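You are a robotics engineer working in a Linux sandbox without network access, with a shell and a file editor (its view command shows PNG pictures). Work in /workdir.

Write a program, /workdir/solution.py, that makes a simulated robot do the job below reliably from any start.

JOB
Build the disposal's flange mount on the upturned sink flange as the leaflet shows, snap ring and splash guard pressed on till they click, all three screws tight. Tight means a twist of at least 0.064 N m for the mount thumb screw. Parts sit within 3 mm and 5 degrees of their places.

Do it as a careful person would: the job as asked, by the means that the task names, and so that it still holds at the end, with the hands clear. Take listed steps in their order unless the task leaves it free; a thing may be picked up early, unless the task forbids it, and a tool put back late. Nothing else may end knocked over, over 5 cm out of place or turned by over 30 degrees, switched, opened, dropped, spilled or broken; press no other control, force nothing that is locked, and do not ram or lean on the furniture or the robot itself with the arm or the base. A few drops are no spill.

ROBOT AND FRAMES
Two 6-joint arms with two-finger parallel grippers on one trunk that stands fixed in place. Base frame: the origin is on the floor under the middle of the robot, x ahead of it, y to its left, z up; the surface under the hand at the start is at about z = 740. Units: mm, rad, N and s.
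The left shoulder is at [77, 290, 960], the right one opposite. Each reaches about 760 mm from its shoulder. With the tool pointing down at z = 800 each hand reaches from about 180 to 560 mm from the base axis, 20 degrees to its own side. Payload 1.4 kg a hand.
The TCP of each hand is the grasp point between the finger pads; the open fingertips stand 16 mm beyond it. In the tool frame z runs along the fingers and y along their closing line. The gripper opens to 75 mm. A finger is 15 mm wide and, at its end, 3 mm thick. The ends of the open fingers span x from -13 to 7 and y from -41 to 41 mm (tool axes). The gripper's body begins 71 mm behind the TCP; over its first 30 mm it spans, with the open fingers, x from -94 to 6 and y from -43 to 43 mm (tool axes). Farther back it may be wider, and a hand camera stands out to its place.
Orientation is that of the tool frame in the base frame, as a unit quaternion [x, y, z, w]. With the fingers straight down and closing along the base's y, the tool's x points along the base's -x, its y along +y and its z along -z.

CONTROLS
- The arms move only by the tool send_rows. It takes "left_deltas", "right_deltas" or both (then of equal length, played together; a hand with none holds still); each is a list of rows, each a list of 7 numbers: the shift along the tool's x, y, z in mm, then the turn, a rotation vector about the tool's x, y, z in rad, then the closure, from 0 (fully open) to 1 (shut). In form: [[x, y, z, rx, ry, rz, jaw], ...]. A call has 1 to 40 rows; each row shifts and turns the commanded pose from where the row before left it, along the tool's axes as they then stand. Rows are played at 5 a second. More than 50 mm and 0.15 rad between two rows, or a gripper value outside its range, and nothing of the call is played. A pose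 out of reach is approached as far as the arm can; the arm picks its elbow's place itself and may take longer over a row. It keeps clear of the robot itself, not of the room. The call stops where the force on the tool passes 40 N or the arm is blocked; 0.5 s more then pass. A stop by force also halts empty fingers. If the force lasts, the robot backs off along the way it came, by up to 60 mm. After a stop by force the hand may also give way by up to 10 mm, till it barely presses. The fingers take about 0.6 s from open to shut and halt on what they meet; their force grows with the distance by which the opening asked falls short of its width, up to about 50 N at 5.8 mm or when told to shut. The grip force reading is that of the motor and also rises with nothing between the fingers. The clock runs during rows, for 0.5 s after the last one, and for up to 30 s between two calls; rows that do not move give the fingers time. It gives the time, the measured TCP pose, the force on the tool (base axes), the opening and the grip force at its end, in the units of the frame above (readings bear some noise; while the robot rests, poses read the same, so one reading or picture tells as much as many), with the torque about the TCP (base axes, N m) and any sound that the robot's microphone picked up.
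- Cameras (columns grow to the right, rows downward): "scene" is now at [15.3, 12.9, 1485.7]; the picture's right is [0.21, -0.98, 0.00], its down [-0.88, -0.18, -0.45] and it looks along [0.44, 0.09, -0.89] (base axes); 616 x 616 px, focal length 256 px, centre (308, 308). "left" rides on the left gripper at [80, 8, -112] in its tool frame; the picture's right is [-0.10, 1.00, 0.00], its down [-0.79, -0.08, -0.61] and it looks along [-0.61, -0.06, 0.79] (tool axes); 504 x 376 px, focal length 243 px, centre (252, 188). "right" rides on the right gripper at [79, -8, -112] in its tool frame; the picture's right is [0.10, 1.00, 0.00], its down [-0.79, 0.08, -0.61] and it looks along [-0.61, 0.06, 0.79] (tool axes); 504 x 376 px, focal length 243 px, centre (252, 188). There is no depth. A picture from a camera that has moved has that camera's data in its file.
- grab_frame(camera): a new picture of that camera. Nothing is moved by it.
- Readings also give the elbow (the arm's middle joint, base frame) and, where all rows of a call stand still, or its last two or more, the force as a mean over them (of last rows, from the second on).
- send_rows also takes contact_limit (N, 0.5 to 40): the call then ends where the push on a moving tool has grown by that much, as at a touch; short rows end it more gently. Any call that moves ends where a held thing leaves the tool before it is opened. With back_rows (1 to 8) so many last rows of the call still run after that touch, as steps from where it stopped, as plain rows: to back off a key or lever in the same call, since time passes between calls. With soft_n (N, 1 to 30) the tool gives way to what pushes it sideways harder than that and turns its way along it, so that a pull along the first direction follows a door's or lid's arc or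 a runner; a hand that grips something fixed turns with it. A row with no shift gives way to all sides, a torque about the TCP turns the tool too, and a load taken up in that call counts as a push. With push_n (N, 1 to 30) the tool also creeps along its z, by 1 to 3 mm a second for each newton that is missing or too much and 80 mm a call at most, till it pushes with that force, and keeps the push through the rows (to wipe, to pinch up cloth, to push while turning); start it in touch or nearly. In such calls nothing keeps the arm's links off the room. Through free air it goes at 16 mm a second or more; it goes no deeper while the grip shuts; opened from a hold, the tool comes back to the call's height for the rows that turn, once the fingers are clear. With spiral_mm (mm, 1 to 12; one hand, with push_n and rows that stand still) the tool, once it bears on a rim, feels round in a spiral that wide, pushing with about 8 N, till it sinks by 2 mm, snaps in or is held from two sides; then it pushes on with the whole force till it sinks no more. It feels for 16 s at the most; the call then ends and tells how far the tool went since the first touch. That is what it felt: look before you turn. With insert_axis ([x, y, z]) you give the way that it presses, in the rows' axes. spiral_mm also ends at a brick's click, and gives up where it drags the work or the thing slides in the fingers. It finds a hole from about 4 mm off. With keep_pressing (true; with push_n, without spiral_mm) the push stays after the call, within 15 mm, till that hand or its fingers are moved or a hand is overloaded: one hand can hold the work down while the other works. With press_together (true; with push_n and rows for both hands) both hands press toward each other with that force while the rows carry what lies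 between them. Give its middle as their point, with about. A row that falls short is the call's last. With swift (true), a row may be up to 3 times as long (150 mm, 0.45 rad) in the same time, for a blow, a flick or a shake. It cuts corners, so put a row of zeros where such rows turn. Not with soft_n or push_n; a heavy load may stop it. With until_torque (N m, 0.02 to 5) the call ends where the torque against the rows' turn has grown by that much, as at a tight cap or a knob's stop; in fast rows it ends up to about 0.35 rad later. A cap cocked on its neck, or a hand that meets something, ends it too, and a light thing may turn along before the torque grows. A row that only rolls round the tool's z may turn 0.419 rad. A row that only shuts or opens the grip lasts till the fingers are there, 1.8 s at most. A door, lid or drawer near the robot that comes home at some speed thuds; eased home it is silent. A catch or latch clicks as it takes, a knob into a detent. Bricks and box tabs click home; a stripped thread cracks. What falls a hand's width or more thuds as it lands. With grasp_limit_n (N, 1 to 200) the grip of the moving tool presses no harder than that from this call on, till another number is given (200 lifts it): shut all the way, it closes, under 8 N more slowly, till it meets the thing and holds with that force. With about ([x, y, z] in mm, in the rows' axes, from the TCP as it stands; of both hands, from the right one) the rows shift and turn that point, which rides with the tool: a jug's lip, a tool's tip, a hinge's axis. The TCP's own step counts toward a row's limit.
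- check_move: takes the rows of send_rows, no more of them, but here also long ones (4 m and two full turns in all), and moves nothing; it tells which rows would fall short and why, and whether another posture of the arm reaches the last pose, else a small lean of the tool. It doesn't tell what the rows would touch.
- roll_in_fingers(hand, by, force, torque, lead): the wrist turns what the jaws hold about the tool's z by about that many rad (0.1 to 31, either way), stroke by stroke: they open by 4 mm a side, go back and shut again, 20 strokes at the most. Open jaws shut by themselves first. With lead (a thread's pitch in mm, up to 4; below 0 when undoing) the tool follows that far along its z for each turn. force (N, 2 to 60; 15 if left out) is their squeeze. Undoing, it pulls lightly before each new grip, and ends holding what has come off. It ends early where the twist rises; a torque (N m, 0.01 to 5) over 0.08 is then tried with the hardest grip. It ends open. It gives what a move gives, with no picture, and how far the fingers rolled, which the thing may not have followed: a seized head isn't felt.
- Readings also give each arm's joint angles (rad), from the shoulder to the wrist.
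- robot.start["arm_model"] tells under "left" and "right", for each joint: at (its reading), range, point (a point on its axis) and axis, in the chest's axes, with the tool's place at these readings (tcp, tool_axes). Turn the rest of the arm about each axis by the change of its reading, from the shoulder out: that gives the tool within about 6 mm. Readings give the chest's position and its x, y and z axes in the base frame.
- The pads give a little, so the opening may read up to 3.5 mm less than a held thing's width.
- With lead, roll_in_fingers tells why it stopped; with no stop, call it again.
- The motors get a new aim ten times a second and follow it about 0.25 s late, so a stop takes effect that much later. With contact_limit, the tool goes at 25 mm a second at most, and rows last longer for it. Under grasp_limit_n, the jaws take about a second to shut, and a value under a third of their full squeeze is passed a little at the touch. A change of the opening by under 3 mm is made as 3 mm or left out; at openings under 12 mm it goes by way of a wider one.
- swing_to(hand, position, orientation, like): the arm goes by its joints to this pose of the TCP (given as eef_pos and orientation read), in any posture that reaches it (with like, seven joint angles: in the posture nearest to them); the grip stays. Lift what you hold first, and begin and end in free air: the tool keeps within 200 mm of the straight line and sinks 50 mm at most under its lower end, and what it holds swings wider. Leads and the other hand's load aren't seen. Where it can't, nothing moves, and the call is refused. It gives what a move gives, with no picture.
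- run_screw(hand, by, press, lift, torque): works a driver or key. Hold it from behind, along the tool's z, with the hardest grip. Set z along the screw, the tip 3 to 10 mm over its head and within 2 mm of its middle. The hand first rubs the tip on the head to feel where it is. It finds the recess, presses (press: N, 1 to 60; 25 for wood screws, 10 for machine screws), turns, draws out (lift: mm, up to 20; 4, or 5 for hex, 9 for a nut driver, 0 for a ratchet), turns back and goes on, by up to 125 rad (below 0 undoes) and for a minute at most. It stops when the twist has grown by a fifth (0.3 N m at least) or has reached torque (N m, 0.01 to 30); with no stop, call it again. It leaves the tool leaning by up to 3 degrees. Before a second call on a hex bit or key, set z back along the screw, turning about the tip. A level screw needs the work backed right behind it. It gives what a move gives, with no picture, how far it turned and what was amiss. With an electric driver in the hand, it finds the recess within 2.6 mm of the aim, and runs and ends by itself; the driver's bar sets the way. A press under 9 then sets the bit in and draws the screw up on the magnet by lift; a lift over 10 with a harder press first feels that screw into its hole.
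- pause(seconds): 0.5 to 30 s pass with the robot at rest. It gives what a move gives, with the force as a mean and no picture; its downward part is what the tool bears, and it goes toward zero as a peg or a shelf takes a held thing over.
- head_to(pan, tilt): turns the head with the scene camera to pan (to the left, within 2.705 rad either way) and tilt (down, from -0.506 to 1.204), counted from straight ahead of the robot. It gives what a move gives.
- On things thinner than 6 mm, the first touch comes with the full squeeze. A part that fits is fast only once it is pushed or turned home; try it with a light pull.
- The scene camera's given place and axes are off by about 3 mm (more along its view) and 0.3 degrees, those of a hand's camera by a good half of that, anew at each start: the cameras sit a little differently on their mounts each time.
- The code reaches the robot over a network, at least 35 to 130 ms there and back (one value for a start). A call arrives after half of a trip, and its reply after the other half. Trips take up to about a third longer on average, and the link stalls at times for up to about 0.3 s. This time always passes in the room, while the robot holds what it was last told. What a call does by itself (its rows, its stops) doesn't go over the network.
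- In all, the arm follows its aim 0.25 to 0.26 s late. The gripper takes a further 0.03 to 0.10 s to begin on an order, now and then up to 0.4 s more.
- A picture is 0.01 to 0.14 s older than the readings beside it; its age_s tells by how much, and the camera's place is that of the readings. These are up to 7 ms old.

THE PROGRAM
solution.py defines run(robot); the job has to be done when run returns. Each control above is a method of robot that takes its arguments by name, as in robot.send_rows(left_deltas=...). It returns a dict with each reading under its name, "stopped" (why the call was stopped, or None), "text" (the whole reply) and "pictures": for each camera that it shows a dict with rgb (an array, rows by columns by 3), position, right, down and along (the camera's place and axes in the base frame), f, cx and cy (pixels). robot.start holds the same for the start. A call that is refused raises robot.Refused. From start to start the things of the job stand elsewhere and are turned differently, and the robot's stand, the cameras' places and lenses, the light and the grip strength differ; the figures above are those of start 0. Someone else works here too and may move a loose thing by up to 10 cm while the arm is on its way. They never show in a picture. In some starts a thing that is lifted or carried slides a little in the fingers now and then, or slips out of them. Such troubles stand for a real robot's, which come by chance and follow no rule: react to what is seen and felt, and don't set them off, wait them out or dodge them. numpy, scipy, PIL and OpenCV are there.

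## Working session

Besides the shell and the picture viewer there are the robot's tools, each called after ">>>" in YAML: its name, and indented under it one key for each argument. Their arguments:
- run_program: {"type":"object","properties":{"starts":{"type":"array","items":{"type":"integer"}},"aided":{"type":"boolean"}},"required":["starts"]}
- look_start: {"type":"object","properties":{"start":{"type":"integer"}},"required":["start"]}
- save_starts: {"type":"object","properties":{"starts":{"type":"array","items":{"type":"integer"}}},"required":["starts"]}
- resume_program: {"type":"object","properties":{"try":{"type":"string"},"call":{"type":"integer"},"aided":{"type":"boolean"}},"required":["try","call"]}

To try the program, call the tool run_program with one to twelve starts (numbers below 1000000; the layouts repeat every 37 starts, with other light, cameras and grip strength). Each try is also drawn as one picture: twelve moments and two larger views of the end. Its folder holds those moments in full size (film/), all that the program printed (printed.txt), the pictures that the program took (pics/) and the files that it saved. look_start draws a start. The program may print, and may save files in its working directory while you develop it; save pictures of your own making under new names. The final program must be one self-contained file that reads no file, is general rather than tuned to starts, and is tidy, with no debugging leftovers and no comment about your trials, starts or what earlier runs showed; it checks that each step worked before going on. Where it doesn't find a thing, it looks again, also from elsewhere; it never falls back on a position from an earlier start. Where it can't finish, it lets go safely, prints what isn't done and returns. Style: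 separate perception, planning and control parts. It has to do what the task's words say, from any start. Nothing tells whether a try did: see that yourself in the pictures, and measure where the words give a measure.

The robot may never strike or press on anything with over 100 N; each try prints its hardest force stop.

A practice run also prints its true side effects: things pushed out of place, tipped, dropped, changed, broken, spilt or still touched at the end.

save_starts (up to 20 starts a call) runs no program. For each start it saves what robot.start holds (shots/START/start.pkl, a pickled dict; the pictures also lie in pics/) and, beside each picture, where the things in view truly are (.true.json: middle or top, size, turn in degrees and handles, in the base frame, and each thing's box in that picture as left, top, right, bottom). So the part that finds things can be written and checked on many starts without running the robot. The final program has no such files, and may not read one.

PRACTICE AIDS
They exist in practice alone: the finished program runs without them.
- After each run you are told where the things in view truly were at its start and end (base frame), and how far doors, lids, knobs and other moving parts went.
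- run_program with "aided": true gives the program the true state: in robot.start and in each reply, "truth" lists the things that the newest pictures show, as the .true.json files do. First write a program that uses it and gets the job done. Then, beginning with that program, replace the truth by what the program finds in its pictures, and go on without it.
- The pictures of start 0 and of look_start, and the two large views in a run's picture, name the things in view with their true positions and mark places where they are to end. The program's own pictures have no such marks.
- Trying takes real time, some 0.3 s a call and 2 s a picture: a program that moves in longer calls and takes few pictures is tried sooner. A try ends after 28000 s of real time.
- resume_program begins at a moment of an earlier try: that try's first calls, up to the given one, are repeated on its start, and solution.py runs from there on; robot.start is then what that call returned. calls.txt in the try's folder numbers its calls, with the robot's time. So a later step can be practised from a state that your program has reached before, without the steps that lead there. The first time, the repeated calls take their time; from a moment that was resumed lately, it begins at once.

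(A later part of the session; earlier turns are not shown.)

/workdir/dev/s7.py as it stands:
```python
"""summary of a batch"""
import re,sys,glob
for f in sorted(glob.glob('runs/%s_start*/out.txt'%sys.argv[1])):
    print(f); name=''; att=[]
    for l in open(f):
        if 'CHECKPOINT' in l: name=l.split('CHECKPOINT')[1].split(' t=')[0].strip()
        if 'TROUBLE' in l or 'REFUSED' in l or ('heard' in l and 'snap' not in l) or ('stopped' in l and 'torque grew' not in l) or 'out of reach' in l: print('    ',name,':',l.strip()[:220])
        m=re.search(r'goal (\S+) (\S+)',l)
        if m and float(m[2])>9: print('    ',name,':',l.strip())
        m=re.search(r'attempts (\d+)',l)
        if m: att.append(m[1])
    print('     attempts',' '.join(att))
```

>>> run_program:
  starts: [120,123,124,125,126,127,128,129,130,131,132,133]
  aided: true

```text
start 120: the program ran to its end; ended at 1688 s after 970 calls; force stops 0; side effects: none; picture: runs/053_start120/film.png
truly, at the start (base frame, mm): upturned sink flange middle [421.0, 85.0, 777.0], turned -65.0 degrees; fiber gasket middle [375.0, 335.0, 758.0], turned 162.0 degrees; backup ring middle [576.0, 401.0, 750.0], turned -73.0 degrees; mounting ring middle [550.0, -164.0, 752.0], turned -87.0 degrees; snap ring middle [367.0, -138.0, 759.0], turned 86.0 degrees; mount thumb screw middle [344.0, -292.0, 773.0], turned -87.0 degrees; mount thumb screw middle [394.0, -289.0, 773.0], turned -87.0 degrees; mount thumb screw middle [444.0, -286.0, 773.0], turned -87.0 degrees; splash guard middle [508.0, -280.0, 754.0], turned -87.0 degrees; mounting ring tray middle [464.0, -209.0, 751.0], turned -87.0 degrees; backup ring tray middle [495.0, 369.0, 746.0], turned -89.0 degrees
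truly, at the end (base frame, mm): upturned sink flange middle [421.0, 85.0, 777.0], turned -65.0 degrees; fiber gasket middle [425.0, 78.0, 782.0], turned -65.0 degrees; backup ring middle [422.0, 85.0, 783.0], turned 93.0 degrees; mounting ring middle [416.0, 90.0, 788.0], turned 54.0 degrees; snap ring middle [422.0, 85.0, 804.0], turned -65.0 degrees; mount thumb screw middle [474.0, 109.0, 807.0], turned 167.0 degrees; mount thumb screw middle [416.0, 29.0, 807.0], turned 64.0 degrees; mount thumb screw middle [376.0, 120.0, 807.0], turned -32.0 degrees; splash guard middle [421.0, 85.0, 817.0], turned 71.0 degrees; backup ring tray middle [495.0, 369.0, 746.0], turned -89.0 degrees; mounting ring tray middle [464.0, -209.0, 751.0], turned -87.0 degrees

start 123: the program ran to its end; ended at 1698 s after 1051 calls; force stops 0; side effects: none; picture: runs/053_start123/film.png
truly, at the start (base frame, mm): upturned sink flange middle [465.0, 19.0, 777.0], turned -83.0 degrees; fiber gasket middle [341.0, 238.0, 760.0], turned -87.0 degrees; backup ring middle [519.0, 287.0, 750.0], turned -76.0 degrees; mounting ring middle [517.0, -249.0, 752.0], turned -90.0 degrees; snap ring middle [381.0, -235.0, 758.0], turned -20.0 degrees; mount thumb screw middle [303.0, -364.0, 773.0], turned -90.0 degrees; mount thumb screw middle [353.0, -364.0, 773.0], turned -90.0 degrees; mount thumb screw middle [403.0, -364.0, 773.0], turned -90.0 degrees; splash guard middle [468.0, -362.0, 754.0], turned -90.0 degrees; mounting ring tray middle [428.0, -289.0, 751.0], turned -90.0 degrees; backup ring tray middle [435.0, 318.0, 746.0], turned -92.0 degrees
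truly, at the end (base frame, mm): upturned sink flange middle [430.0, 42.0, 777.0], turned -80.0 degrees; fiber gasket middle [431.0, 34.0, 782.0], turned -79.0 degrees; backup ring middle [431.0, 42.0, 783.0], turned -42.0 degrees; mounting ring middle [426.0, 48.0, 788.0], turned 40.0 degrees; snap ring middle [430.0, 41.0, 804.0], turned -80.0 degrees; mount thumb screw middle [487.0, 52.0, 807.0], turned 163.0 degrees; mount thumb screw middle [410.0, -11.0, 807.0], turned 90.0 degrees; mount thumb screw middle [394.0, 86.0, 807.0], turned -16.0 degrees; splash guard middle [430.0, 42.0, 817.0], turned 100.0 degrees; mounting ring tray middle [428.0, -289.0, 751.0], turned -90.0 degrees; backup ring tray middle [435.0, 318.0, 746.0], turned -92.0 degrees

start 124: the program ran to its end; ended at 1804 s after 1024 calls; force stops 0; side effects: none; picture: runs/053_start124/film.png
truly, at the start (base frame, mm): upturned sink flange middle [526.0, 33.0, 777.0], turned -86.0 degrees; fiber gasket middle [413.0, 302.0, 760.0], turned -79.0 degrees; backup ring middle [613.0, 328.0, 750.0], turned -134.0 degrees; mounting ring middle [629.0, -228.0, 752.0], turned -93.0 degrees; snap ring middle [497.0, -171.0, 759.0], turned 153.0 degrees; mount thumb screw middle [411.0, -333.0, 773.0], turned -93.0 degrees; mount thumb screw middle [461.0, -336.0, 773.0], turned -93.0 degrees; splash guard middle [576.0, -339.0, 754.0], turned -93.0 degrees; mounting ring tray middle [539.0, -264.0, 751.0], turned -93.0 degrees; backup ring tray middle [530.0, 312.0, 746.0], turned -93.0 degrees
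truly, at the end (base frame, mm): upturned sink flange middle [449.0, 63.0, 777.0], turned -86.0 degrees; fiber gasket middle [450.0, 55.0, 782.0], turned -87.0 degrees; backup ring middle [450.0, 63.0, 783.0], turned -126.0 degrees; mounting ring middle [456.0, 64.0, 788.0], turned -87.0 degrees; snap ring middle [449.0, 63.0, 804.0], turned -85.0 degrees; mount thumb screw middle [424.0, 13.0, 807.0], turned 47.0 degrees; mount thumb screw middle [507.0, 67.0, 807.0], turned -176.0 degrees; mount thumb screw middle [418.0, 111.0, 807.0], turned -85.0 degrees; splash guard middle [449.0, 63.0, 817.0], turned 4.0 degrees; backup ring tray middle [530.0, 312.0, 746.0], turned -92.0 degrees; mounting ring tray middle [539.0, -264.0, 751.0], turned -93.0 degrees

start 125: the program ran to its end; ended at 1677 s after 1031 calls; force stops 0; side effects: none; picture: runs/053_start125/film.png
truly, at the start (base frame, mm): upturned sink flange middle [484.0, 56.0, 777.0], turned -94.0 degrees; fiber gasket middle [360.0, 385.0, 760.0], turned -14.0 degrees; backup ring middle [557.0, 365.0, 750.0], turned -19.0 degrees; mounting ring middle [563.0, -219.0, 752.0], turned -92.0 degrees; snap ring middle [319.0, -140.0, 755.0], turned 151.0 degrees; mount thumb screw middle [345.0, -326.0, 773.0], turned -92.0 degrees; mount thumb screw middle [395.0, -328.0, 773.0], turned -92.0 degrees; mount thumb screw middle [445.0, -330.0, 773.0], turned -92.0 degrees; splash guard middle [510.0, -331.0, 754.0], turned -92.0 degrees; mounting ring tray middle [473.0, -256.0, 751.0], turned -92.0 degrees; backup ring tray middle [467.0, 317.0, 746.0], turned -85.0 degrees
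truly, at the end (base frame, mm): upturned sink flange middle [430.0, 55.0, 777.0], turned -93.0 degrees; fiber gasket middle [430.0, 47.0, 782.0], turned -93.0 degrees; backup ring middle [430.0, 56.0, 783.0], turned -85.0 degrees; mounting ring middle [426.0, 60.0, 788.0], turned 28.0 degrees; snap ring middle [430.0, 55.0, 804.0], turned -93.0 degrees; mount thumb screw middle [486.0, 52.0, 807.0], turned 120.0 degrees; mount thumb screw middle [402.0, 105.0, 807.0], turned -108.0 degrees; mount thumb screw middle [399.0, 6.0, 807.0], turned 14.0 degrees; splash guard middle [430.0, 55.0, 817.0], turned 41.0 degrees; backup ring tray middle [467.0, 317.0, 746.0], turned -85.0 degrees; mounting ring tray middle [473.0, -256.0, 751.0], turned -92.0 degrees

start 126: the program ran to its end; ended at 1684 s after 1051 calls; force stops 0; side effects: none; picture: runs/053_start126/film.png
truly, at the start (base frame, mm): upturned sink flange middle [423.0, 87.0, 777.0], turned 92.0 degrees; fiber gasket middle [316.0, 293.0, 760.0], turned -36.0 degrees; backup ring middle [523.0, 362.0, 750.0], turned -89.0 degrees; mounting ring middle [512.0, -152.0, 752.0], turned -39.0 degrees; snap ring middle [280.0, -186.0, 758.0], turned 78.0 degrees; mount thumb screw middle [305.0, -280.0, 773.0], turned -95.0 degrees; mount thumb screw middle [355.0, -285.0, 773.0], turned -95.0 degrees; mount thumb screw middle [405.0, -290.0, 773.0], turned -95.0 degrees; splash guard middle [470.0, -294.0, 754.0], turned -95.0 degrees; mounting ring tray middle [437.0, -218.0, 751.0], turned -95.0 degrees; backup ring tray middle [448.0, 360.0, 746.0], turned -89.0 degrees
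truly, at the end (base frame, mm): upturned sink flange middle [423.0, 87.0, 777.0], turned 92.0 degrees; fiber gasket middle [424.0, 95.0, 782.0], turned 91.0 degrees; backup ring middle [424.0, 87.0, 783.0], turned -92.0 degrees; mounting ring middle [417.0, 86.0, 788.0], turned 90.0 degrees; snap ring middle [423.0, 88.0, 804.0], turned 90.0 degrees; mount thumb screw middle [452.0, 37.0, 807.0], turned -66.0 degrees; mount thumb screw middle [451.0, 136.0, 807.0], turned -127.0 degrees; mount thumb screw middle [366.0, 86.0, 807.0], turned 14.0 degrees; splash guard middle [423.0, 87.0, 817.0], turned -178.0 degrees; backup ring tray middle [448.0, 360.0, 746.0], turned -89.0 degrees; mounting ring tray middle [437.0, -218.0, 751.0], turned -95.0 degrees

start 127: the program ran to its end; ended at 1471 s after 878 calls; force stops 0; side effects: none; picture: runs/053_start127/film.png
truly, at the start (base frame, mm): upturned sink flange middle [340.0, -23.0, 777.0], turned -170.0 degrees; fiber gasket middle [291.0, 198.0, 760.0], turned 67.0 degrees; backup ring middle [492.0, 268.0, 750.0], turned -85.0 degrees; mounting ring middle [465.0, -268.0, 752.0], turned -87.0 degrees; snap ring middle [220.0, -261.0, 759.0], turned 26.0 degrees; mount thumb screw middle [257.0, -394.0, 773.0], turned -87.0 degrees; mount thumb screw middle [307.0, -391.0, 773.0], turned -87.0 degrees; mount thumb screw middle [357.0, -389.0, 773.0], turned -87.0 degrees; splash guard middle [421.0, -384.0, 754.0], turned -87.0 degrees; mounting ring tray middle [378.0, -313.0, 751.0], turned -87.0 degrees; backup ring tray middle [417.0, 262.0, 746.0], turned -85.0 degrees
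truly, at the end (base frame, mm): upturned sink flange middle [340.0, -23.0, 777.0], turned -170.0 degrees; fiber gasket middle [332.0, -25.0, 782.0], turned -171.0 degrees; backup ring middle [340.0, -23.0, 783.0], turned -57.0 degrees; mounting ring middle [334.0, -20.0, 788.0], turned 69.0 degrees; snap ring middle [339.0, -23.0, 804.0], turned -171.0 degrees; mount thumb screw middle [350.0, -79.0, 807.0], turned -42.0 degrees; mount thumb screw middle [287.0, -2.0, 807.0], turned 88.0 degrees; mount thumb screw middle [384.0, 14.0, 807.0], turned -17.0 degrees; splash guard middle [340.0, -23.0, 817.0], turned 145.0 degrees; mounting ring tray middle [378.0, -313.0, 751.0], turned -87.0 degrees; backup ring tray middle [417.0, 262.0, 746.0], turned -85.0 degrees

start 128: the program ran to its end; ended at 1607 s after 950 calls; force stops 0; side effects: none; picture: runs/053_start128/film.png
truly, at the start (base frame, mm): upturned sink flange middle [432.0, 2.0, 777.0], turned -84.0 degrees; fiber gasket middle [298.0, 297.0, 760.0], turned 144.0 degrees; backup ring middle [485.0, 312.0, 750.0], turned -16.0 degrees; mounting ring middle [511.0, -235.0, 752.0], turned -85.0 degrees; snap ring middle [333.0, -190.0, 759.0], turned 174.0 degrees; mount thumb screw middle [308.0, -367.0, 773.0], turned -85.0 degrees; mount thumb screw middle [358.0, -363.0, 773.0], turned -85.0 degrees; mount thumb screw middle [407.0, -359.0, 773.0], turned -85.0 degrees; splash guard middle [472.0, -352.0, 754.0], turned -85.0 degrees; mounting ring tray middle [426.0, -282.0, 751.0], turned -85.0 degrees; backup ring tray middle [411.0, 268.0, 746.0], turned -91.0 degrees
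truly, at the end (base frame, mm): upturned sink flange middle [391.0, -13.0, 777.0], turned -82.0 degrees; fiber gasket middle [391.0, -20.0, 782.0], turned -81.0 degrees; backup ring middle [391.0, -12.0, 783.0], turned -22.0 degrees; mounting ring middle [387.0, -18.0, 788.0], turned 158.0 degrees; snap ring middle [391.0, -14.0, 804.0], turned -81.0 degrees; mount thumb screw middle [355.0, 33.0, 807.0], turned -163.0 degrees; mount thumb screw middle [446.0, -4.0, 807.0], turned -2.0 degrees; mount thumb screw middle [369.0, -65.0, 807.0], turned -108.0 degrees; splash guard middle [391.0, -13.0, 817.0], turned 98.0 degrees; mounting ring tray middle [426.0, -282.0, 751.0], turned -85.0 degrees; backup ring tray middle [411.0, 268.0, 746.0], turned -91.0 degrees

start 129: the program ran to its end; ended at 1682 s after 1003 calls; force stops 0; side effects: none; picture: runs/053_start129/film.png
truly, at the start (base frame, mm): upturned sink flange middle [361.0, 96.0, 777.0], turned -100.0 degrees; fiber gasket middle [265.0, 358.0, 760.0], turned -164.0 degrees; backup ring middle [476.0, 364.0, 750.0], turned -73.0 degrees; mounting ring middle [475.0, -171.0, 752.0], turned -93.0 degrees; snap ring middle [319.0, -107.0, 759.0], turned 15.0 degrees; mount thumb screw middle [255.0, -275.0, 773.0], turned -93.0 degrees; mount thumb screw middle [305.0, -278.0, 773.0], turned -93.0 degrees; mount thumb screw middle [355.0, -280.0, 773.0], turned -93.0 degrees; splash guard middle [420.0, -282.0, 754.0], turned -93.0 degrees; mounting ring tray middle [384.0, -207.0, 751.0], turned -93.0 degrees; backup ring tray middle [394.0, 359.0, 746.0], turned -90.0 degrees
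truly, at the end (base frame, mm): upturned sink flange middle [361.0, 96.0, 777.0], turned -100.0 degrees; fiber gasket middle [360.0, 88.0, 782.0], turned -100.0 degrees; backup ring middle [362.0, 97.0, 783.0], turned 33.0 degrees; mounting ring middle [360.0, 102.0, 788.0], turned 21.0 degrees; snap ring middle [361.0, 95.0, 804.0], turned -100.0 degrees; mount thumb screw middle [326.0, 52.0, 807.0], turned -10.0 degrees; mount thumb screw middle [418.0, 87.0, 807.0], turned 114.0 degrees; mount thumb screw middle [342.0, 149.0, 807.0], turned -131.0 degrees; splash guard middle [361.0, 96.0, 817.0], turned -10.0 degrees; backup ring tray middle [394.0, 358.0, 746.0], turned -90.0 degrees; mounting ring tray middle [384.0, -207.0, 751.0], turned -93.0 degrees

start 130: the program ran to its end; ended at 1484 s after 888 calls; force stops 0; side effects: none; picture: runs/053_start130/film.png
truly, at the start (base frame, mm): upturned sink flange middle [473.0, -34.0, 777.0], turned 83.0 degrees; fiber gasket middle [408.0, 210.0, 760.0], turned 39.0 degrees; backup ring middle [586.0, 263.0, 750.0], turned -89.0 degrees; mounting ring middle [536.0, -263.0, 752.0], turned -178.0 degrees; snap ring middle [327.0, -255.0, 759.0], turned -84.0 degrees; mount thumb screw middle [342.0, -376.0, 773.0], turned -96.0 degrees; mount thumb screw middle [391.0, -381.0, 773.0], turned -96.0 degrees; mount thumb screw middle [441.0, -387.0, 773.0], turned -96.0 degrees; splash guard middle [506.0, -392.0, 754.0], turned -96.0 degrees; mounting ring tray middle [474.0, -315.0, 751.0], turned -96.0 degrees; backup ring tray middle [511.0, 262.0, 746.0], turned -89.0 degrees
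truly, at the end (base frame, mm): upturned sink flange middle [428.0, -60.0, 777.0], turned 82.0 degrees; fiber gasket middle [428.0, -51.0, 782.0], turned 82.0 degrees; backup ring middle [427.0, -59.0, 783.0], turned -142.0 degrees; mounting ring middle [421.0, -60.0, 788.0], turned 81.0 degrees; snap ring middle [428.0, -59.0, 804.0], turned 83.0 degrees; mount thumb screw middle [464.0, -16.0, 807.0], turned -17.0 degrees; mount thumb screw middle [371.0, -52.0, 807.0], turned -1.0 degrees; mount thumb screw middle [448.0, -114.0, 807.0], turned -31.0 degrees; splash guard middle [428.0, -60.0, 817.0], turned -8.0 degrees; mounting ring tray middle [474.0, -315.0, 751.0], turned -96.0 degrees; backup ring tray middle [511.0, 262.0, 746.0], turned -89.0 degrees

start 131: the program ran to its end; ended at 1611 s after 941 calls; force stops 0; side effects: none; picture: runs/053_start131/film.png
truly, at the start (base frame, mm): upturned sink flange middle [387.0, 75.0, 777.0], turned -6.0 degrees; fiber gasket middle [295.0, 429.0, 759.0], turned -77.0 degrees; backup ring middle [505.0, 353.0, 750.0], turned -97.0 degrees; mounting ring middle [495.0, -142.0, 752.0], turned -57.0 degrees; snap ring middle [345.0, -164.0, 758.0], turned 77.0 degrees; mount thumb screw middle [313.0, -272.0, 773.0], turned -93.0 degrees; mount thumb screw middle [363.0, -274.0, 773.0], turned -93.0 degrees; mount thumb screw middle [412.0, -276.0, 773.0], turned -93.0 degrees; splash guard middle [478.0, -277.0, 754.0], turned -93.0 degrees; mounting ring tray middle [441.0, -203.0, 751.0], turned -93.0 degrees; backup ring tray middle [430.0, 362.0, 746.0], turned -97.0 degrees
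truly, at the end (base frame, mm): upturned sink flange middle [387.0, 75.0, 777.0], turned -6.0 degrees; fiber gasket middle [395.0, 75.0, 782.0], turned -6.0 degrees; backup ring middle [387.0, 76.0, 783.0], turned -110.0 degrees; mounting ring middle [382.0, 72.0, 788.0], turned 112.0 degrees; snap ring middle [388.0, 75.0, 804.0], turned -5.0 degrees; mount thumb screw middle [433.0, 40.0, 807.0], turned 123.0 degrees; mount thumb screw middle [396.0, 131.0, 807.0], turned -161.0 degrees; mount thumb screw middle [335.0, 53.0, 807.0], turned -53.0 degrees; splash guard middle [387.0, 75.0, 817.0], turned 173.0 degrees; backup ring tray middle [430.0, 362.0, 746.0], turned -97.0 degrees; mounting ring tray middle [441.0, -203.0, 751.0], turned -93.0 degrees

start 132: the program ran to its end; ended at 1554 s after 917 calls; force stops 0; side effects: none; picture: runs/053_start132/film.png
truly, at the start (base frame, mm): upturned sink flange middle [408.0, 28.0, 777.0], turned -163.0 degrees; fiber gasket middle [319.0, 379.0, 760.0], turned -141.0 degrees; backup ring middle [517.0, 299.0, 750.0], turned 0.0 degrees; mounting ring middle [488.0, -216.0, 752.0], turned -160.0 degrees; snap ring middle [305.0, -244.0, 757.0], turned 169.0 degrees; mount thumb screw middle [291.0, -355.0, 773.0], turned -88.0 degrees; mount thumb screw middle [341.0, -353.0, 773.0], turned -88.0 degrees; mount thumb screw middle [390.0, -351.0, 773.0], turned -88.0 degrees; splash guard middle [455.0, -347.0, 754.0], turned -88.0 degrees; mounting ring tray middle [413.0, -275.0, 751.0], turned -88.0 degrees; backup ring tray middle [455.0, 310.0, 746.0], turned -89.0 degrees
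truly, at the end (base frame, mm): upturned sink flange middle [408.0, 28.0, 777.0], turned -163.0 degrees; fiber gasket middle [401.0, 25.0, 782.0], turned -162.0 degrees; backup ring middle [409.0, 28.0, 783.0], turned -28.0 degrees; mounting ring middle [410.0, 20.0, 788.0], turned -163.0 degrees; snap ring middle [407.0, 27.0, 804.0], turned -162.0 degrees; mount thumb screw middle [447.0, 69.0, 807.0], turned -38.0 degrees; mount thumb screw middle [353.0, 39.0, 807.0], turned -159.0 degrees; mount thumb screw middle [425.0, -28.0, 807.0], turned -3.0 degrees; splash guard middle [408.0, 28.0, 817.0], turned 108.0 degrees; mounting ring tray middle [413.0, -275.0, 751.0], turned -88.0 degrees; backup ring tray middle [455.0, 310.0, 746.0], turned -89.0 degrees

start 133: the program ran to its end; ended at 1601 s after 973 calls; force stops 0; side effects: none; picture: runs/053_start133/film.png
truly, at the start (base frame, mm): upturned sink flange middle [444.0, 77.0, 777.0], turned -6.0 degrees; fiber gasket middle [394.0, 312.0, 758.0], turned -46.0 degrees; backup ring middle [582.0, 371.0, 750.0], turned -76.0 degrees; mounting ring middle [543.0, -178.0, 752.0], turned -58.0 degrees; snap ring middle [349.0, -184.0, 759.0], turned 29.0 degrees; mount thumb screw middle [344.0, -306.0, 773.0], turned -93.0 degrees; mount thumb screw middle [394.0, -309.0, 773.0], turned -93.0 degrees; mount thumb screw middle [444.0, -312.0, 773.0], turned -93.0 degrees; splash guard middle [509.0, -314.0, 754.0], turned -93.0 degrees; mounting ring tray middle [473.0, -239.0, 751.0], turned -93.0 degrees
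truly, at the end (base frame, mm): upturned sink flange middle [405.0, 59.0, 777.0], turned -9.0 degrees; fiber gasket middle [414.0, 57.0, 782.0], turned -10.0 degrees; backup ring middle [406.0, 59.0, 783.0], turned -150.0 degrees; mounting ring middle [400.0, 56.0, 788.0], turned 110.0 degrees; snap ring middle [406.0, 59.0, 804.0], turned -9.0 degrees; mount thumb screw middle [450.0, 22.0, 807.0], turned -102.0 degrees; mount thumb screw middle [416.0, 114.0, 807.0], turned -10.0 degrees; mount thumb screw middle [353.0, 38.0, 807.0], turned 107.0 degrees; splash guard middle [405.0, 59.0, 817.0], turned 81.0 degrees; mounting ring tray middle [473.0, -239.0, 751.0], turned -93.0 degrees; backup ring tray middle [508.0, 348.0, 746.0], turned -90.0 degrees
```

```bash
cd /workdir && python3 dev/s7.py 053; for d in runs/053_*; do echo -n "$(basename $d): "; grep -h 'attempts' $d/out.txt | awk '{printf "%s ", $NF}'; echo; grep -h TROUBLE $d/out.txt; cat $d/printed.txt | head -5; done
```

```text
runs/053_start120/out.txt
     attempts 1 1 1 1 2 1 1 1
runs/053_start123/out.txt
     attempts 1 1 1 1 1 1 2 1
runs/053_start124/out.txt
     put on the fiber gasket : 75 TROUBLE the sink flange is no longer where it was bring_board
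     attempts 1 1 1 4 1 1 1 1
runs/053_start125/out.txt
     attempts 1 1 1 1 1 1 1 1
runs/053_start126/out.txt
     attempts 1 1 1 1 3 2 1 1
runs/053_start127/out.txt
     press on the splash guard : 780    [t=1340 send_rows {}] ['stopped in row 6 (right hand): the held thing left the tool; the commanded pose is now the measured one']
     press on the splash guard : 781 TROUBLE the right hand was stopped move
     press on the splash guard : 794 TROUBLE the splash guard is no longer where it was pick
     attempts 1 1 1 1 1 1 1 1
runs/053_start128/out.txt
     attempts 1 1 1 1 1 1 1 1
runs/053_start129/out.txt
     attempts 1 1 1 1 1 1 1 1
runs/053_start130/out.txt
     attempts 1 1 1 1 1 1 1 1
runs/053_start131/out.txt
     attempts 1 1 1 1 2 1 1 1
runs/053_start132/out.txt
     attempts 1 1 1 2 1 1 1 1
runs/053_start133/out.txt
     attempts 1 1 1 1 1 1 2 1
053_start120: 1 1 1 1 2 1 1 1 
053_start123: 1 1 1 1 1 1 2 1 
053_start124: 1 1 1 4 1 1 1 1 
  75 TROUBLE the sink flange is no longer where it was bring_board
053_start125: 1 1 1 1 1 1 1 1 
053_start126: 1 1 1 1 3 2 1 1 
053_start127: 1 1 1 1 1 1 1 1 
 781 TROUBLE the right hand was stopped move
 794 TROUBLE the splash guard is no longer where it was pick
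053_start128: 1 1 1 1 1 1 1 1 
053_start129: 1 1 1 1 1 1 1 1 
053_start130: 1 1 1 1 1 1 1 1 
053_start131: 1 1 1 1 2 1 1 1 
053_start132: 1 1 1 2 1 1 1 1 
053_start133: 1 1 1 1 1 1 2 1 
```

```bash
cd /workdir && cat src/h_plan.py
```

```text
# ======================================================================
# Planning: grasps, viewpoints and paths
# ======================================================================

TIP = np.array([4.6, 0, 16.0])
PASSING = 900.0
CAGE = 30.0
ROUND = range(0, 360, 15)


def attitude(yaw, lean):
    """The tool pointing down, its camera side turned by yaw from the robot and its wrist leaning to that side."""
    return turn(z=yaw) @ DOWN @ turn(y=-lean)


def tips_at(point, yaw, lean, x=TIP[0]):
    return shift(*point) @ attitude(yaw, lean) @ shift(-x, 0, -TIP[2])


def viewpoint(point, yaw, lean, distance):
    """A tool pose from which the hand's camera sees a point just short of the fingertips."""
    facing = attitude(yaw, lean)
    place = point - apply(facing, [80 - distance * math.sin(20 * DEG), 0, distance * math.cos(20 * DEG) - 112])
    return pose(facing, (*place[:2], max(place[2], TABLE + 135)))


def hand_points(opening):
    """Points on the outline of the fingers, the gripper's body and the camera, in the tool frame."""
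    points = [(104, y, -108) for y in (-15, 15)]
    points += [(x, y, -71) for x in (7, -27, -60, -94) for y in (-67, -33, 0, 33, 67)]
    for z, thickness in ((16, 2), (12, 2.5), (8, 3.2), (0, 4.7), (-10, 6.6), (-20, 10), (-32, 15), (-45, 20)):
        back = min(2.6, 0.95 * z - 14)
        points += [(x, sign * (opening / 2 + y), z) for sign in (-1, 1)
                   for x, y in ((6.6, 0), (6.6, thickness), (back / 2 + 3.3, thickness / 2), (back, 1))]
    return np.array(points, float)


@dataclass
class Pinch:
    """A way to hold a ring's wall or tab, or at radius 0 a screw's head, with the fingertips at a height on the part.

    The jaws close along the radius, or edgewise, across it.
    """

    radius: float
    azimuths: Sequence[int]
    tips: float
    opening: float
    widths: tuple
    edgewise: bool = False

    def grasps(self, lean):
        """The tool's poses on the part."""
        return [turn(z=azimuth * DEG) @ tips_at((self.radius, 0, self.tips), yaw * DEG, lean, 1 + 8 * max(0.0, lean))
                for azimuth in self.azimuths for yaw in ((0, 180) if self.edgewise else (-90, 90))]

    def holds(self, opening):
        return self.widths[0] <= opening <= self.widths[1]


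@dataclass(eq=False)
class Part:
    """A loose part. Heights are those of its underside over the table.

    It lies about so high and tilted by so much. On the board it starts on at its entry, is let go at its
    lowest, and comes to rest at its seat. The spare pinch only serves to turn it where it lies.
    """

    name: str
    shape: Shape
    weight: float
    lying: float
    sway: float
    entry: float
    lowest: float
    seat: float
    pinches: Sequence[Pinch]
    spare: Optional[Pinch] = None

    @property
    def resting_shape(self):
        return SCREW_IN_SLEEVE if self.shape is SCREW else self.shape

    def lies_ready(self, frame):
        """Whether this is a pose in which it may lie on the table."""
        return frame[2, 3] < TABLE + self.lying + 10 and tilt_of(frame) < 10 * DEG

    def leeway(self, spread, keys=False):
        turning = keys and self.shape in (GASKET, MOUNTING_RING)
        return [spread, spread, 6, self.sway, self.sway, 0.06 if turning else 0.001]

    def yaws(self):
        """The yaws that it may have on the board, each with a cost if it is not as the leaflet shows."""
        step = 360 // self.shape.folds if self.shape.folds else ROUND.step
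        return [(yaw * DEG, 0 if yaw % step == 0 else 10 + abs(wrap(yaw, step)) / 100) for yaw in ROUND]


BETWEEN_LUGS = [lug + gap for lug in (90, 210, 330) for gap in (30, 45, 60, 75, 90)]
BY_HEAD = Pinch(0, ROUND[:12], 39.5, 34, (15, 23))
FIBER_GASKET = Part("fiber gasket", GASKET, 0.3, 11, 0.08, 74, 35, 34,
                    [Pinch(74.3, [0], 5, 22, (0.7, 6)), Pinch(74.3, [0], 4, 32, (12, 20), edgewise=True)],
                    Pinch(51, ROUND[3:-2], -0.5, 34, (13, 21)))
BACKUP = Part("backup ring", BACKUP_RING, 1.6, 4, 0.03, 74, 39, 37, [Pinch(66.6, ROUND, 2.8, 22, (0.7, 6))])
MOUNTING = Part("mounting ring", MOUNTING_RING, 2.1, 4, 0.03, 74, 69, 40, [Pinch(46.6, BETWEEN_LUGS, 7, 26, (4, 11))])
SNAP = Part("snap ring", SNAP_RING, 0.2, 10, 0.12, 74, 69, 58,
            [Pinch(46.6, [0], 7, 22, (0.7, 6)), Pinch(46.6, [0], 6, 30, (10, 18), edgewise=True)],
            Pinch(44.8, ROUND[3:-2], -0.5, 22, (1.5, 7)))
THUMB_SCREW = Part("thumb screw", SCREW, 0.3, 7, 0.02, 56, 47, 47.5, [Pinch(0, ROUND[:12], 36, 34, (15, 23))])
SPLASH_GUARD = Part("splash guard", GUARD, 0.5, 4, 0.03, 74, 68, 68, [Pinch(35.6, ROUND, 13.5, 22, (1.5, 8))])
PARTS = FIBER_GASKET, BACKUP, MOUNTING, SNAP, THUMB_SCREW, SPLASH_GUARD


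class Arm:
    """Tells how well one arm can take a pose.

    Cupboards may hang beside the work, so wrist and elbow keep within a span about as wide as the trays lie.
    """

    def __init__(self, kinematics, calibration):
        self.kinematics, self.calibration, self.body = kinematics, calibration, Shape()
        self.span, self.clearance = 345.0, 9.0
        self.body.solid(-1, 9000, 0, CHEST_TOP, (CHEST_FRONT - 9000, 0))
        self.body.solid(-1, 60, 0, 1060, kinematics.base[:2])

    def work_over(self, trays):
        if len(trays):
            self.span = max(self.span, np.percentile(trays[:, 1] * np.sign(self.kinematics.base[1]), 99) + 20)

    def heading(self, point):
        return math.atan2(*(point[:2] - self.kinematics.base[:2])[::-1])

    def distance(self, point):
        return norm(point[:2] - self.kinematics.base[:2])

    @staticmethod
    def is_blind(tool):
        """Whether the robot's chest hides the fingertips from the hand's camera."""
        tip, eye = apply(tool, [TIP, (80, 0, -112)])
        return tip[2] < CHEST_TOP < eye[2] and np.interp(CHEST_TOP, [tip[2], eye[2]], [tip[0], eye[0]]) < CHEST_FRONT

    def body_gap(self, joints, points):
        """How near points that ride with the tool come to the robot's body."""
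        return self.body.gap(apply(self.kinematics.forward(joints)[0], points))

    def strain(self, tool, opening=0.0, obstacles=(), room=3.0):
        """0 for an easy pose, up to about 2 near the arm's limits, and infinite for one that it cannot take."""
        joints = self.calibration.joints_for(tool, passes=2)
        margin, points = self.kinematics.margin(joints), hand_points(opening)
        if margin < 0.06:
            return math.inf
        reading, (_, _, elbow, *_), _ = self.kinematics.forward(joints)
        outside = max(abs(apply(tool, self.kinematics.wrist)[1]), abs(elbow[1]) + 40) - self.span
        body = self.body.gap(apply(reading, points)) - self.clearance
        gap = min((shape.gap(apply(inverse(frame) @ tool, points)) for shape, frame in obstacles), default=99)
        if outside > 40 or body < 0 or gap < room:
            return math.inf
        costs = 1.2 - 3 * margin, 2 - body / 8, 0.6 - 0.1 * (gap - room), outside / 15, 4 * self.is_blind(tool)
        return sum(max(0.0, cost) for cost in costs)

    def within_reach(self, tool):
        """The pose, or else the nearest one toward the middle of the arm's range; None if there is none."""
        heading = self.heading(tool[:3, 3])
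        easy = self.kinematics.base[:2] + 330 * np.array([math.cos(heading), math.sin(heading)])
        way = np.array([max(easy[0], 350), np.clip(easy[1], -220, 220)]) - tool[:2, 3]
        poses = (shift(*share * way, 0) @ tool for share in np.linspace(0, 1, 2 + int(norm(way) / 15)))
        return next((frame for frame in poses if self.strain(frame, 30) < 1.1), None)


class Transfer:
    """Plans how one arm takes a part from where it lies to one of its goals, which are given with their costs."""

    LEANS = (0, 0), (10, 0.1), (20, 0.5), (-10, 0.8), (27, 1.2), (35, 2.5)

    def __init__(self, arm, part, around_start, around_goal):
        self.arm, self.part, self.known = arm, part, {}
        self.around_start, self.around_goal = around_start + [(TABLE_TOP, np.eye(4))], around_goal

    def _strain(self, tool, lift, opening, obstacles):
        key = (lift, opening, *np.round(tool[:3].ravel() * 100).astype(int))
            self.known[key] = self.arm.strain(tool, opening, obstacles)
            if self.known[key] < math.inf:
                self.known[key] += self.arm.strain(shift(0, 0, lift) @ tool, opening)

    def _taking(self, tool, pinch):
        return self._strain(tool, 60, pinch.opening, self.around_start)

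    def _giving(self, tool, pinch):
        return self._strain(shift(0, 0, 3) @ tool, 40, 14 + pinch.widths[1], self.around_goal)

    def _easiest(self, pinches, start, goals, letting_go):
        """The least cost, with its pinch and grasp."""
        best = math.inf, None, None
        for (lean, lean_cost), pinch in itertools.product(self.LEANS, pinches):
            effort = lean_cost + pinch.edgewise + 2.5 * (pinch is self.part.spare)
            for grasp in pinch.grasps(lean * DEG) if effort < best[0] else ():
                taking = effort + self._taking(start @ grasp, pinch)
                for goal, goal_cost in goals:
                    if taking + goal_cost < best[0]:
                        cost = taking + goal_cost + letting_go(goal @ grasp, pinch)
                        best = min(best, (cost, pinch, grasp), key=lambda option: option[0])
        return best

    def plan(self, start, goals, home=None):
        """The cost, the pinch and the grasp; and how to lay the part down at its home first, if that is easier."""
        part = self.part
        best = *self._easiest(part.pinches, start, goals, self._giving), None
        for angle in ROUND if home is not None and part.spare else ():
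            turned = home @ turn(z=angle * DEG)
            onward = 2 + abs(wrap(angle, 360)) / 1000 + self._easiest(part.pinches, turned, goals[:1], self._giving)[0]
            if onward < best[0]:
                first = self._easiest([*part.pinches, part.spare], start, [(turned, onward)], self._taking)
                best = min(best, (*first, turned), key=lambda option: option[0])
        return best


def plan_drag(arms, board, trays):
    """The pull toward the robot after which both arms work best on the board.

    The board keeps off the trays, and comes hardly nearer than they lie, so that it stays on the table.
    """
    def covered(frame):
        local = apply(inverse(frame), np.c_[trays, np.full(len(trays), TABLE)])
        return (np.abs(local[:, :2]).max(1) < 108).sum()

    def cost(pull):
        near, far = sorted(arm.distance(board[:3, 3] + pull) for arm in arms)
        return max(0, near - 440) + 0.7 * max(0, far - 510) + 0.1 * norm(pull) + 12 * pull.any()

    front = apply(board, [(x, y, 0) for x in (-100, 100) for y in (-100, 100)])[:, 0].min()
    room = min(board[0, 3] - 380, front - np.percentile(trays[:, 0], 1) + 30) if len(trays) else 0
    pulls = [np.zeros(3)]
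    for angle in np.arange(-30, 31, 10) * DEG:
        for length in range(20, 111, 5):
            pull = -length * np.array([math.cos(angle), math.sin(angle), 0])
            if -pull[0] > room or covered(shift(*pull) @ board) > covered(board) + 3:
                break
            pulls.append(pull)
    return min(pulls, key=cost)


def plan_hold(arm, board, pull, tips, obstacles):
    """The pinch of the neck's wall, relative to the board, by which the arm can best pull the board; or None."""
    ahead = (math.atan2(pull[1], pull[0]) - yaw_of(board)) / DEG

    def cost(option):
        tool = board @ option[0]
        return option[1] * DEG + arm.strain(tool, 22, obstacles) + arm.strain(shift(0, 0, 40) @ tool) \
            + arm.strain(shift(*pull) @ tool, 22)

    best = min(((grasp, abs(side) + lean) for side in range(-60, 61, 15) for lean in (0, 10, 20)
                for grasp in Pinch(40.5, [ahead + side], tips, 22, (2, 8)).grasps(lean * DEG)), key=cost)
    return best[0] if cost(best) < math.inf else None


@dataclass
class Push:
    """The tool's pose on the board as it presses a part home, and how far aside of that it comes down."""

    tool: np.ndarray
    opening: float
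    approach: float = 0.0


def plan_ring_pushes(arm, board, ear):
    """Pushes on the snap ring, the best first, with the open fingertips astride the neck and off the ring's ear."""
    def straddle(azimuth):
        return turn(z=azimuth) @ tips_at((19, 0, SNAP.seat + 1), 0, 0, 6.6)

    def cost(azimuth):
        tool = board @ straddle(azimuth)
        if min(abs(wrap(azimuth + side * 61 * DEG - ear)) for side in (-1, 1)) < 24 * DEG:
            return math.inf
        return arm.strain(tool, 75) + arm.strain(shift(0, 0, 50) @ tool, 75) + arm.distance(tool[:3, 3]) / 100

    options, chosen = sorted((cost(azimuth), azimuth) for azimuth in np.array(ROUND) * DEG), []
    for value, azimuth in options:
        if value < math.inf and all(abs(wrap(azimuth - other)) > 40 * DEG for other in chosen):
            chosen.append(azimuth)
    return [Push(straddle(azimuth), 75, 1.8) for azimuth in chosen]


def plan_guard_pushes(arm, board, _yaw):
    """Pushes on the guard's rim with both fingertips."""
    ahead = arm.heading(board[:3, 3]) - yaw_of(board)
    return [Push(min((tips_at((0, 0, SPLASH_GUARD.seat + 21), ahead + yaw, lean * DEG) for lean in (0, 10, 20)),
                     key=lambda tool: arm.strain(shift(0, 0, 21) @ board @ tool, 69)), 69)
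            for yaw in (0, 0.8, -0.8)]


def over_head(head, yaw, lean):
    """The tool's pose that has a screw's head between the fingertips."""
    return tips_at(head, yaw, lean, 8 * lean)


def plan_stroke(arm, head, obstacles):
    """The tool's lean, and its yaws over the longest clockwise turn that it can give a screw's head."""
    best = 0, []
    for lean in (0, 8 * DEG, 14 * DEG):
        run = []
        for yaw in arm.heading(head) + np.arange(104, -105, -8) * DEG:
            tool = over_head(head, yaw, lean)
            fits = arm.strain(tool, 34, obstacles) + arm.strain(shift(0, 0, 30) @ tool) < math.inf
            run = run + [yaw] if fits else []
            best = max(best, (lean, run), key=lambda option: len(option[1]))
        if len(best[1]) >= 20:
            break
    return best


def plan_lug(arm, ring, lugs, may_turn):
    """The one of these lugs on which the arm can best work, and by how much to turn the mounting ring for that."""
    def cost(option):
        lug, angle = option
        distance = arm.distance(apply(ring @ turn(z=lug + angle), (LUG_RING, 0, 0)))
        return max(0, distance - 440) + distance / 50 + 12 * bool(angle) + abs(angle) / DEG / 6

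    return min(itertools.product(lugs, np.arange(-120, 121, 10) * DEG if may_turn else [0.0]), key=cost)


def plan_push(arms, ring, screws, angle):
    """How open jaws can lead a screw's head round the neck.

    Gives the arm, the tool's pose on the mounting ring, and as much of the angle as it can go; or None.
    """
    def cost(option):
        arm, grasp, awkward = option
        tools = [ring @ turn(z=way) @ grasp for way in (0, angle / 2, angle + math.copysign(12 * DEG, angle))]
        return awkward + sum(arm.strain(tool, CAGE) + arm.strain(shift(0, 0, 30) @ tool)
                             + arm.distance(tool[:3, 3]) / 300 for tool in tools)

    options = [(arm, turn(z=lug) @ over_head((LUG_RING, 0, height + BY_HEAD.tips), side + skew, lean),
                abs(skew) + 2 * lean)
               for arm in arms for lug, height in screws.items() for side in (0, math.pi)
               for skew in (0, -20 * DEG, 20 * DEG) for lean in (0, 14 * DEG)]
    for most in (70 * DEG, 35 * DEG, 15 * DEG):
        angle = float(np.clip(angle, -most, most))
        best = min(options, key=cost)
        if cost(best) < math.inf:
            return best[0], best[1], angle
    return None
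```

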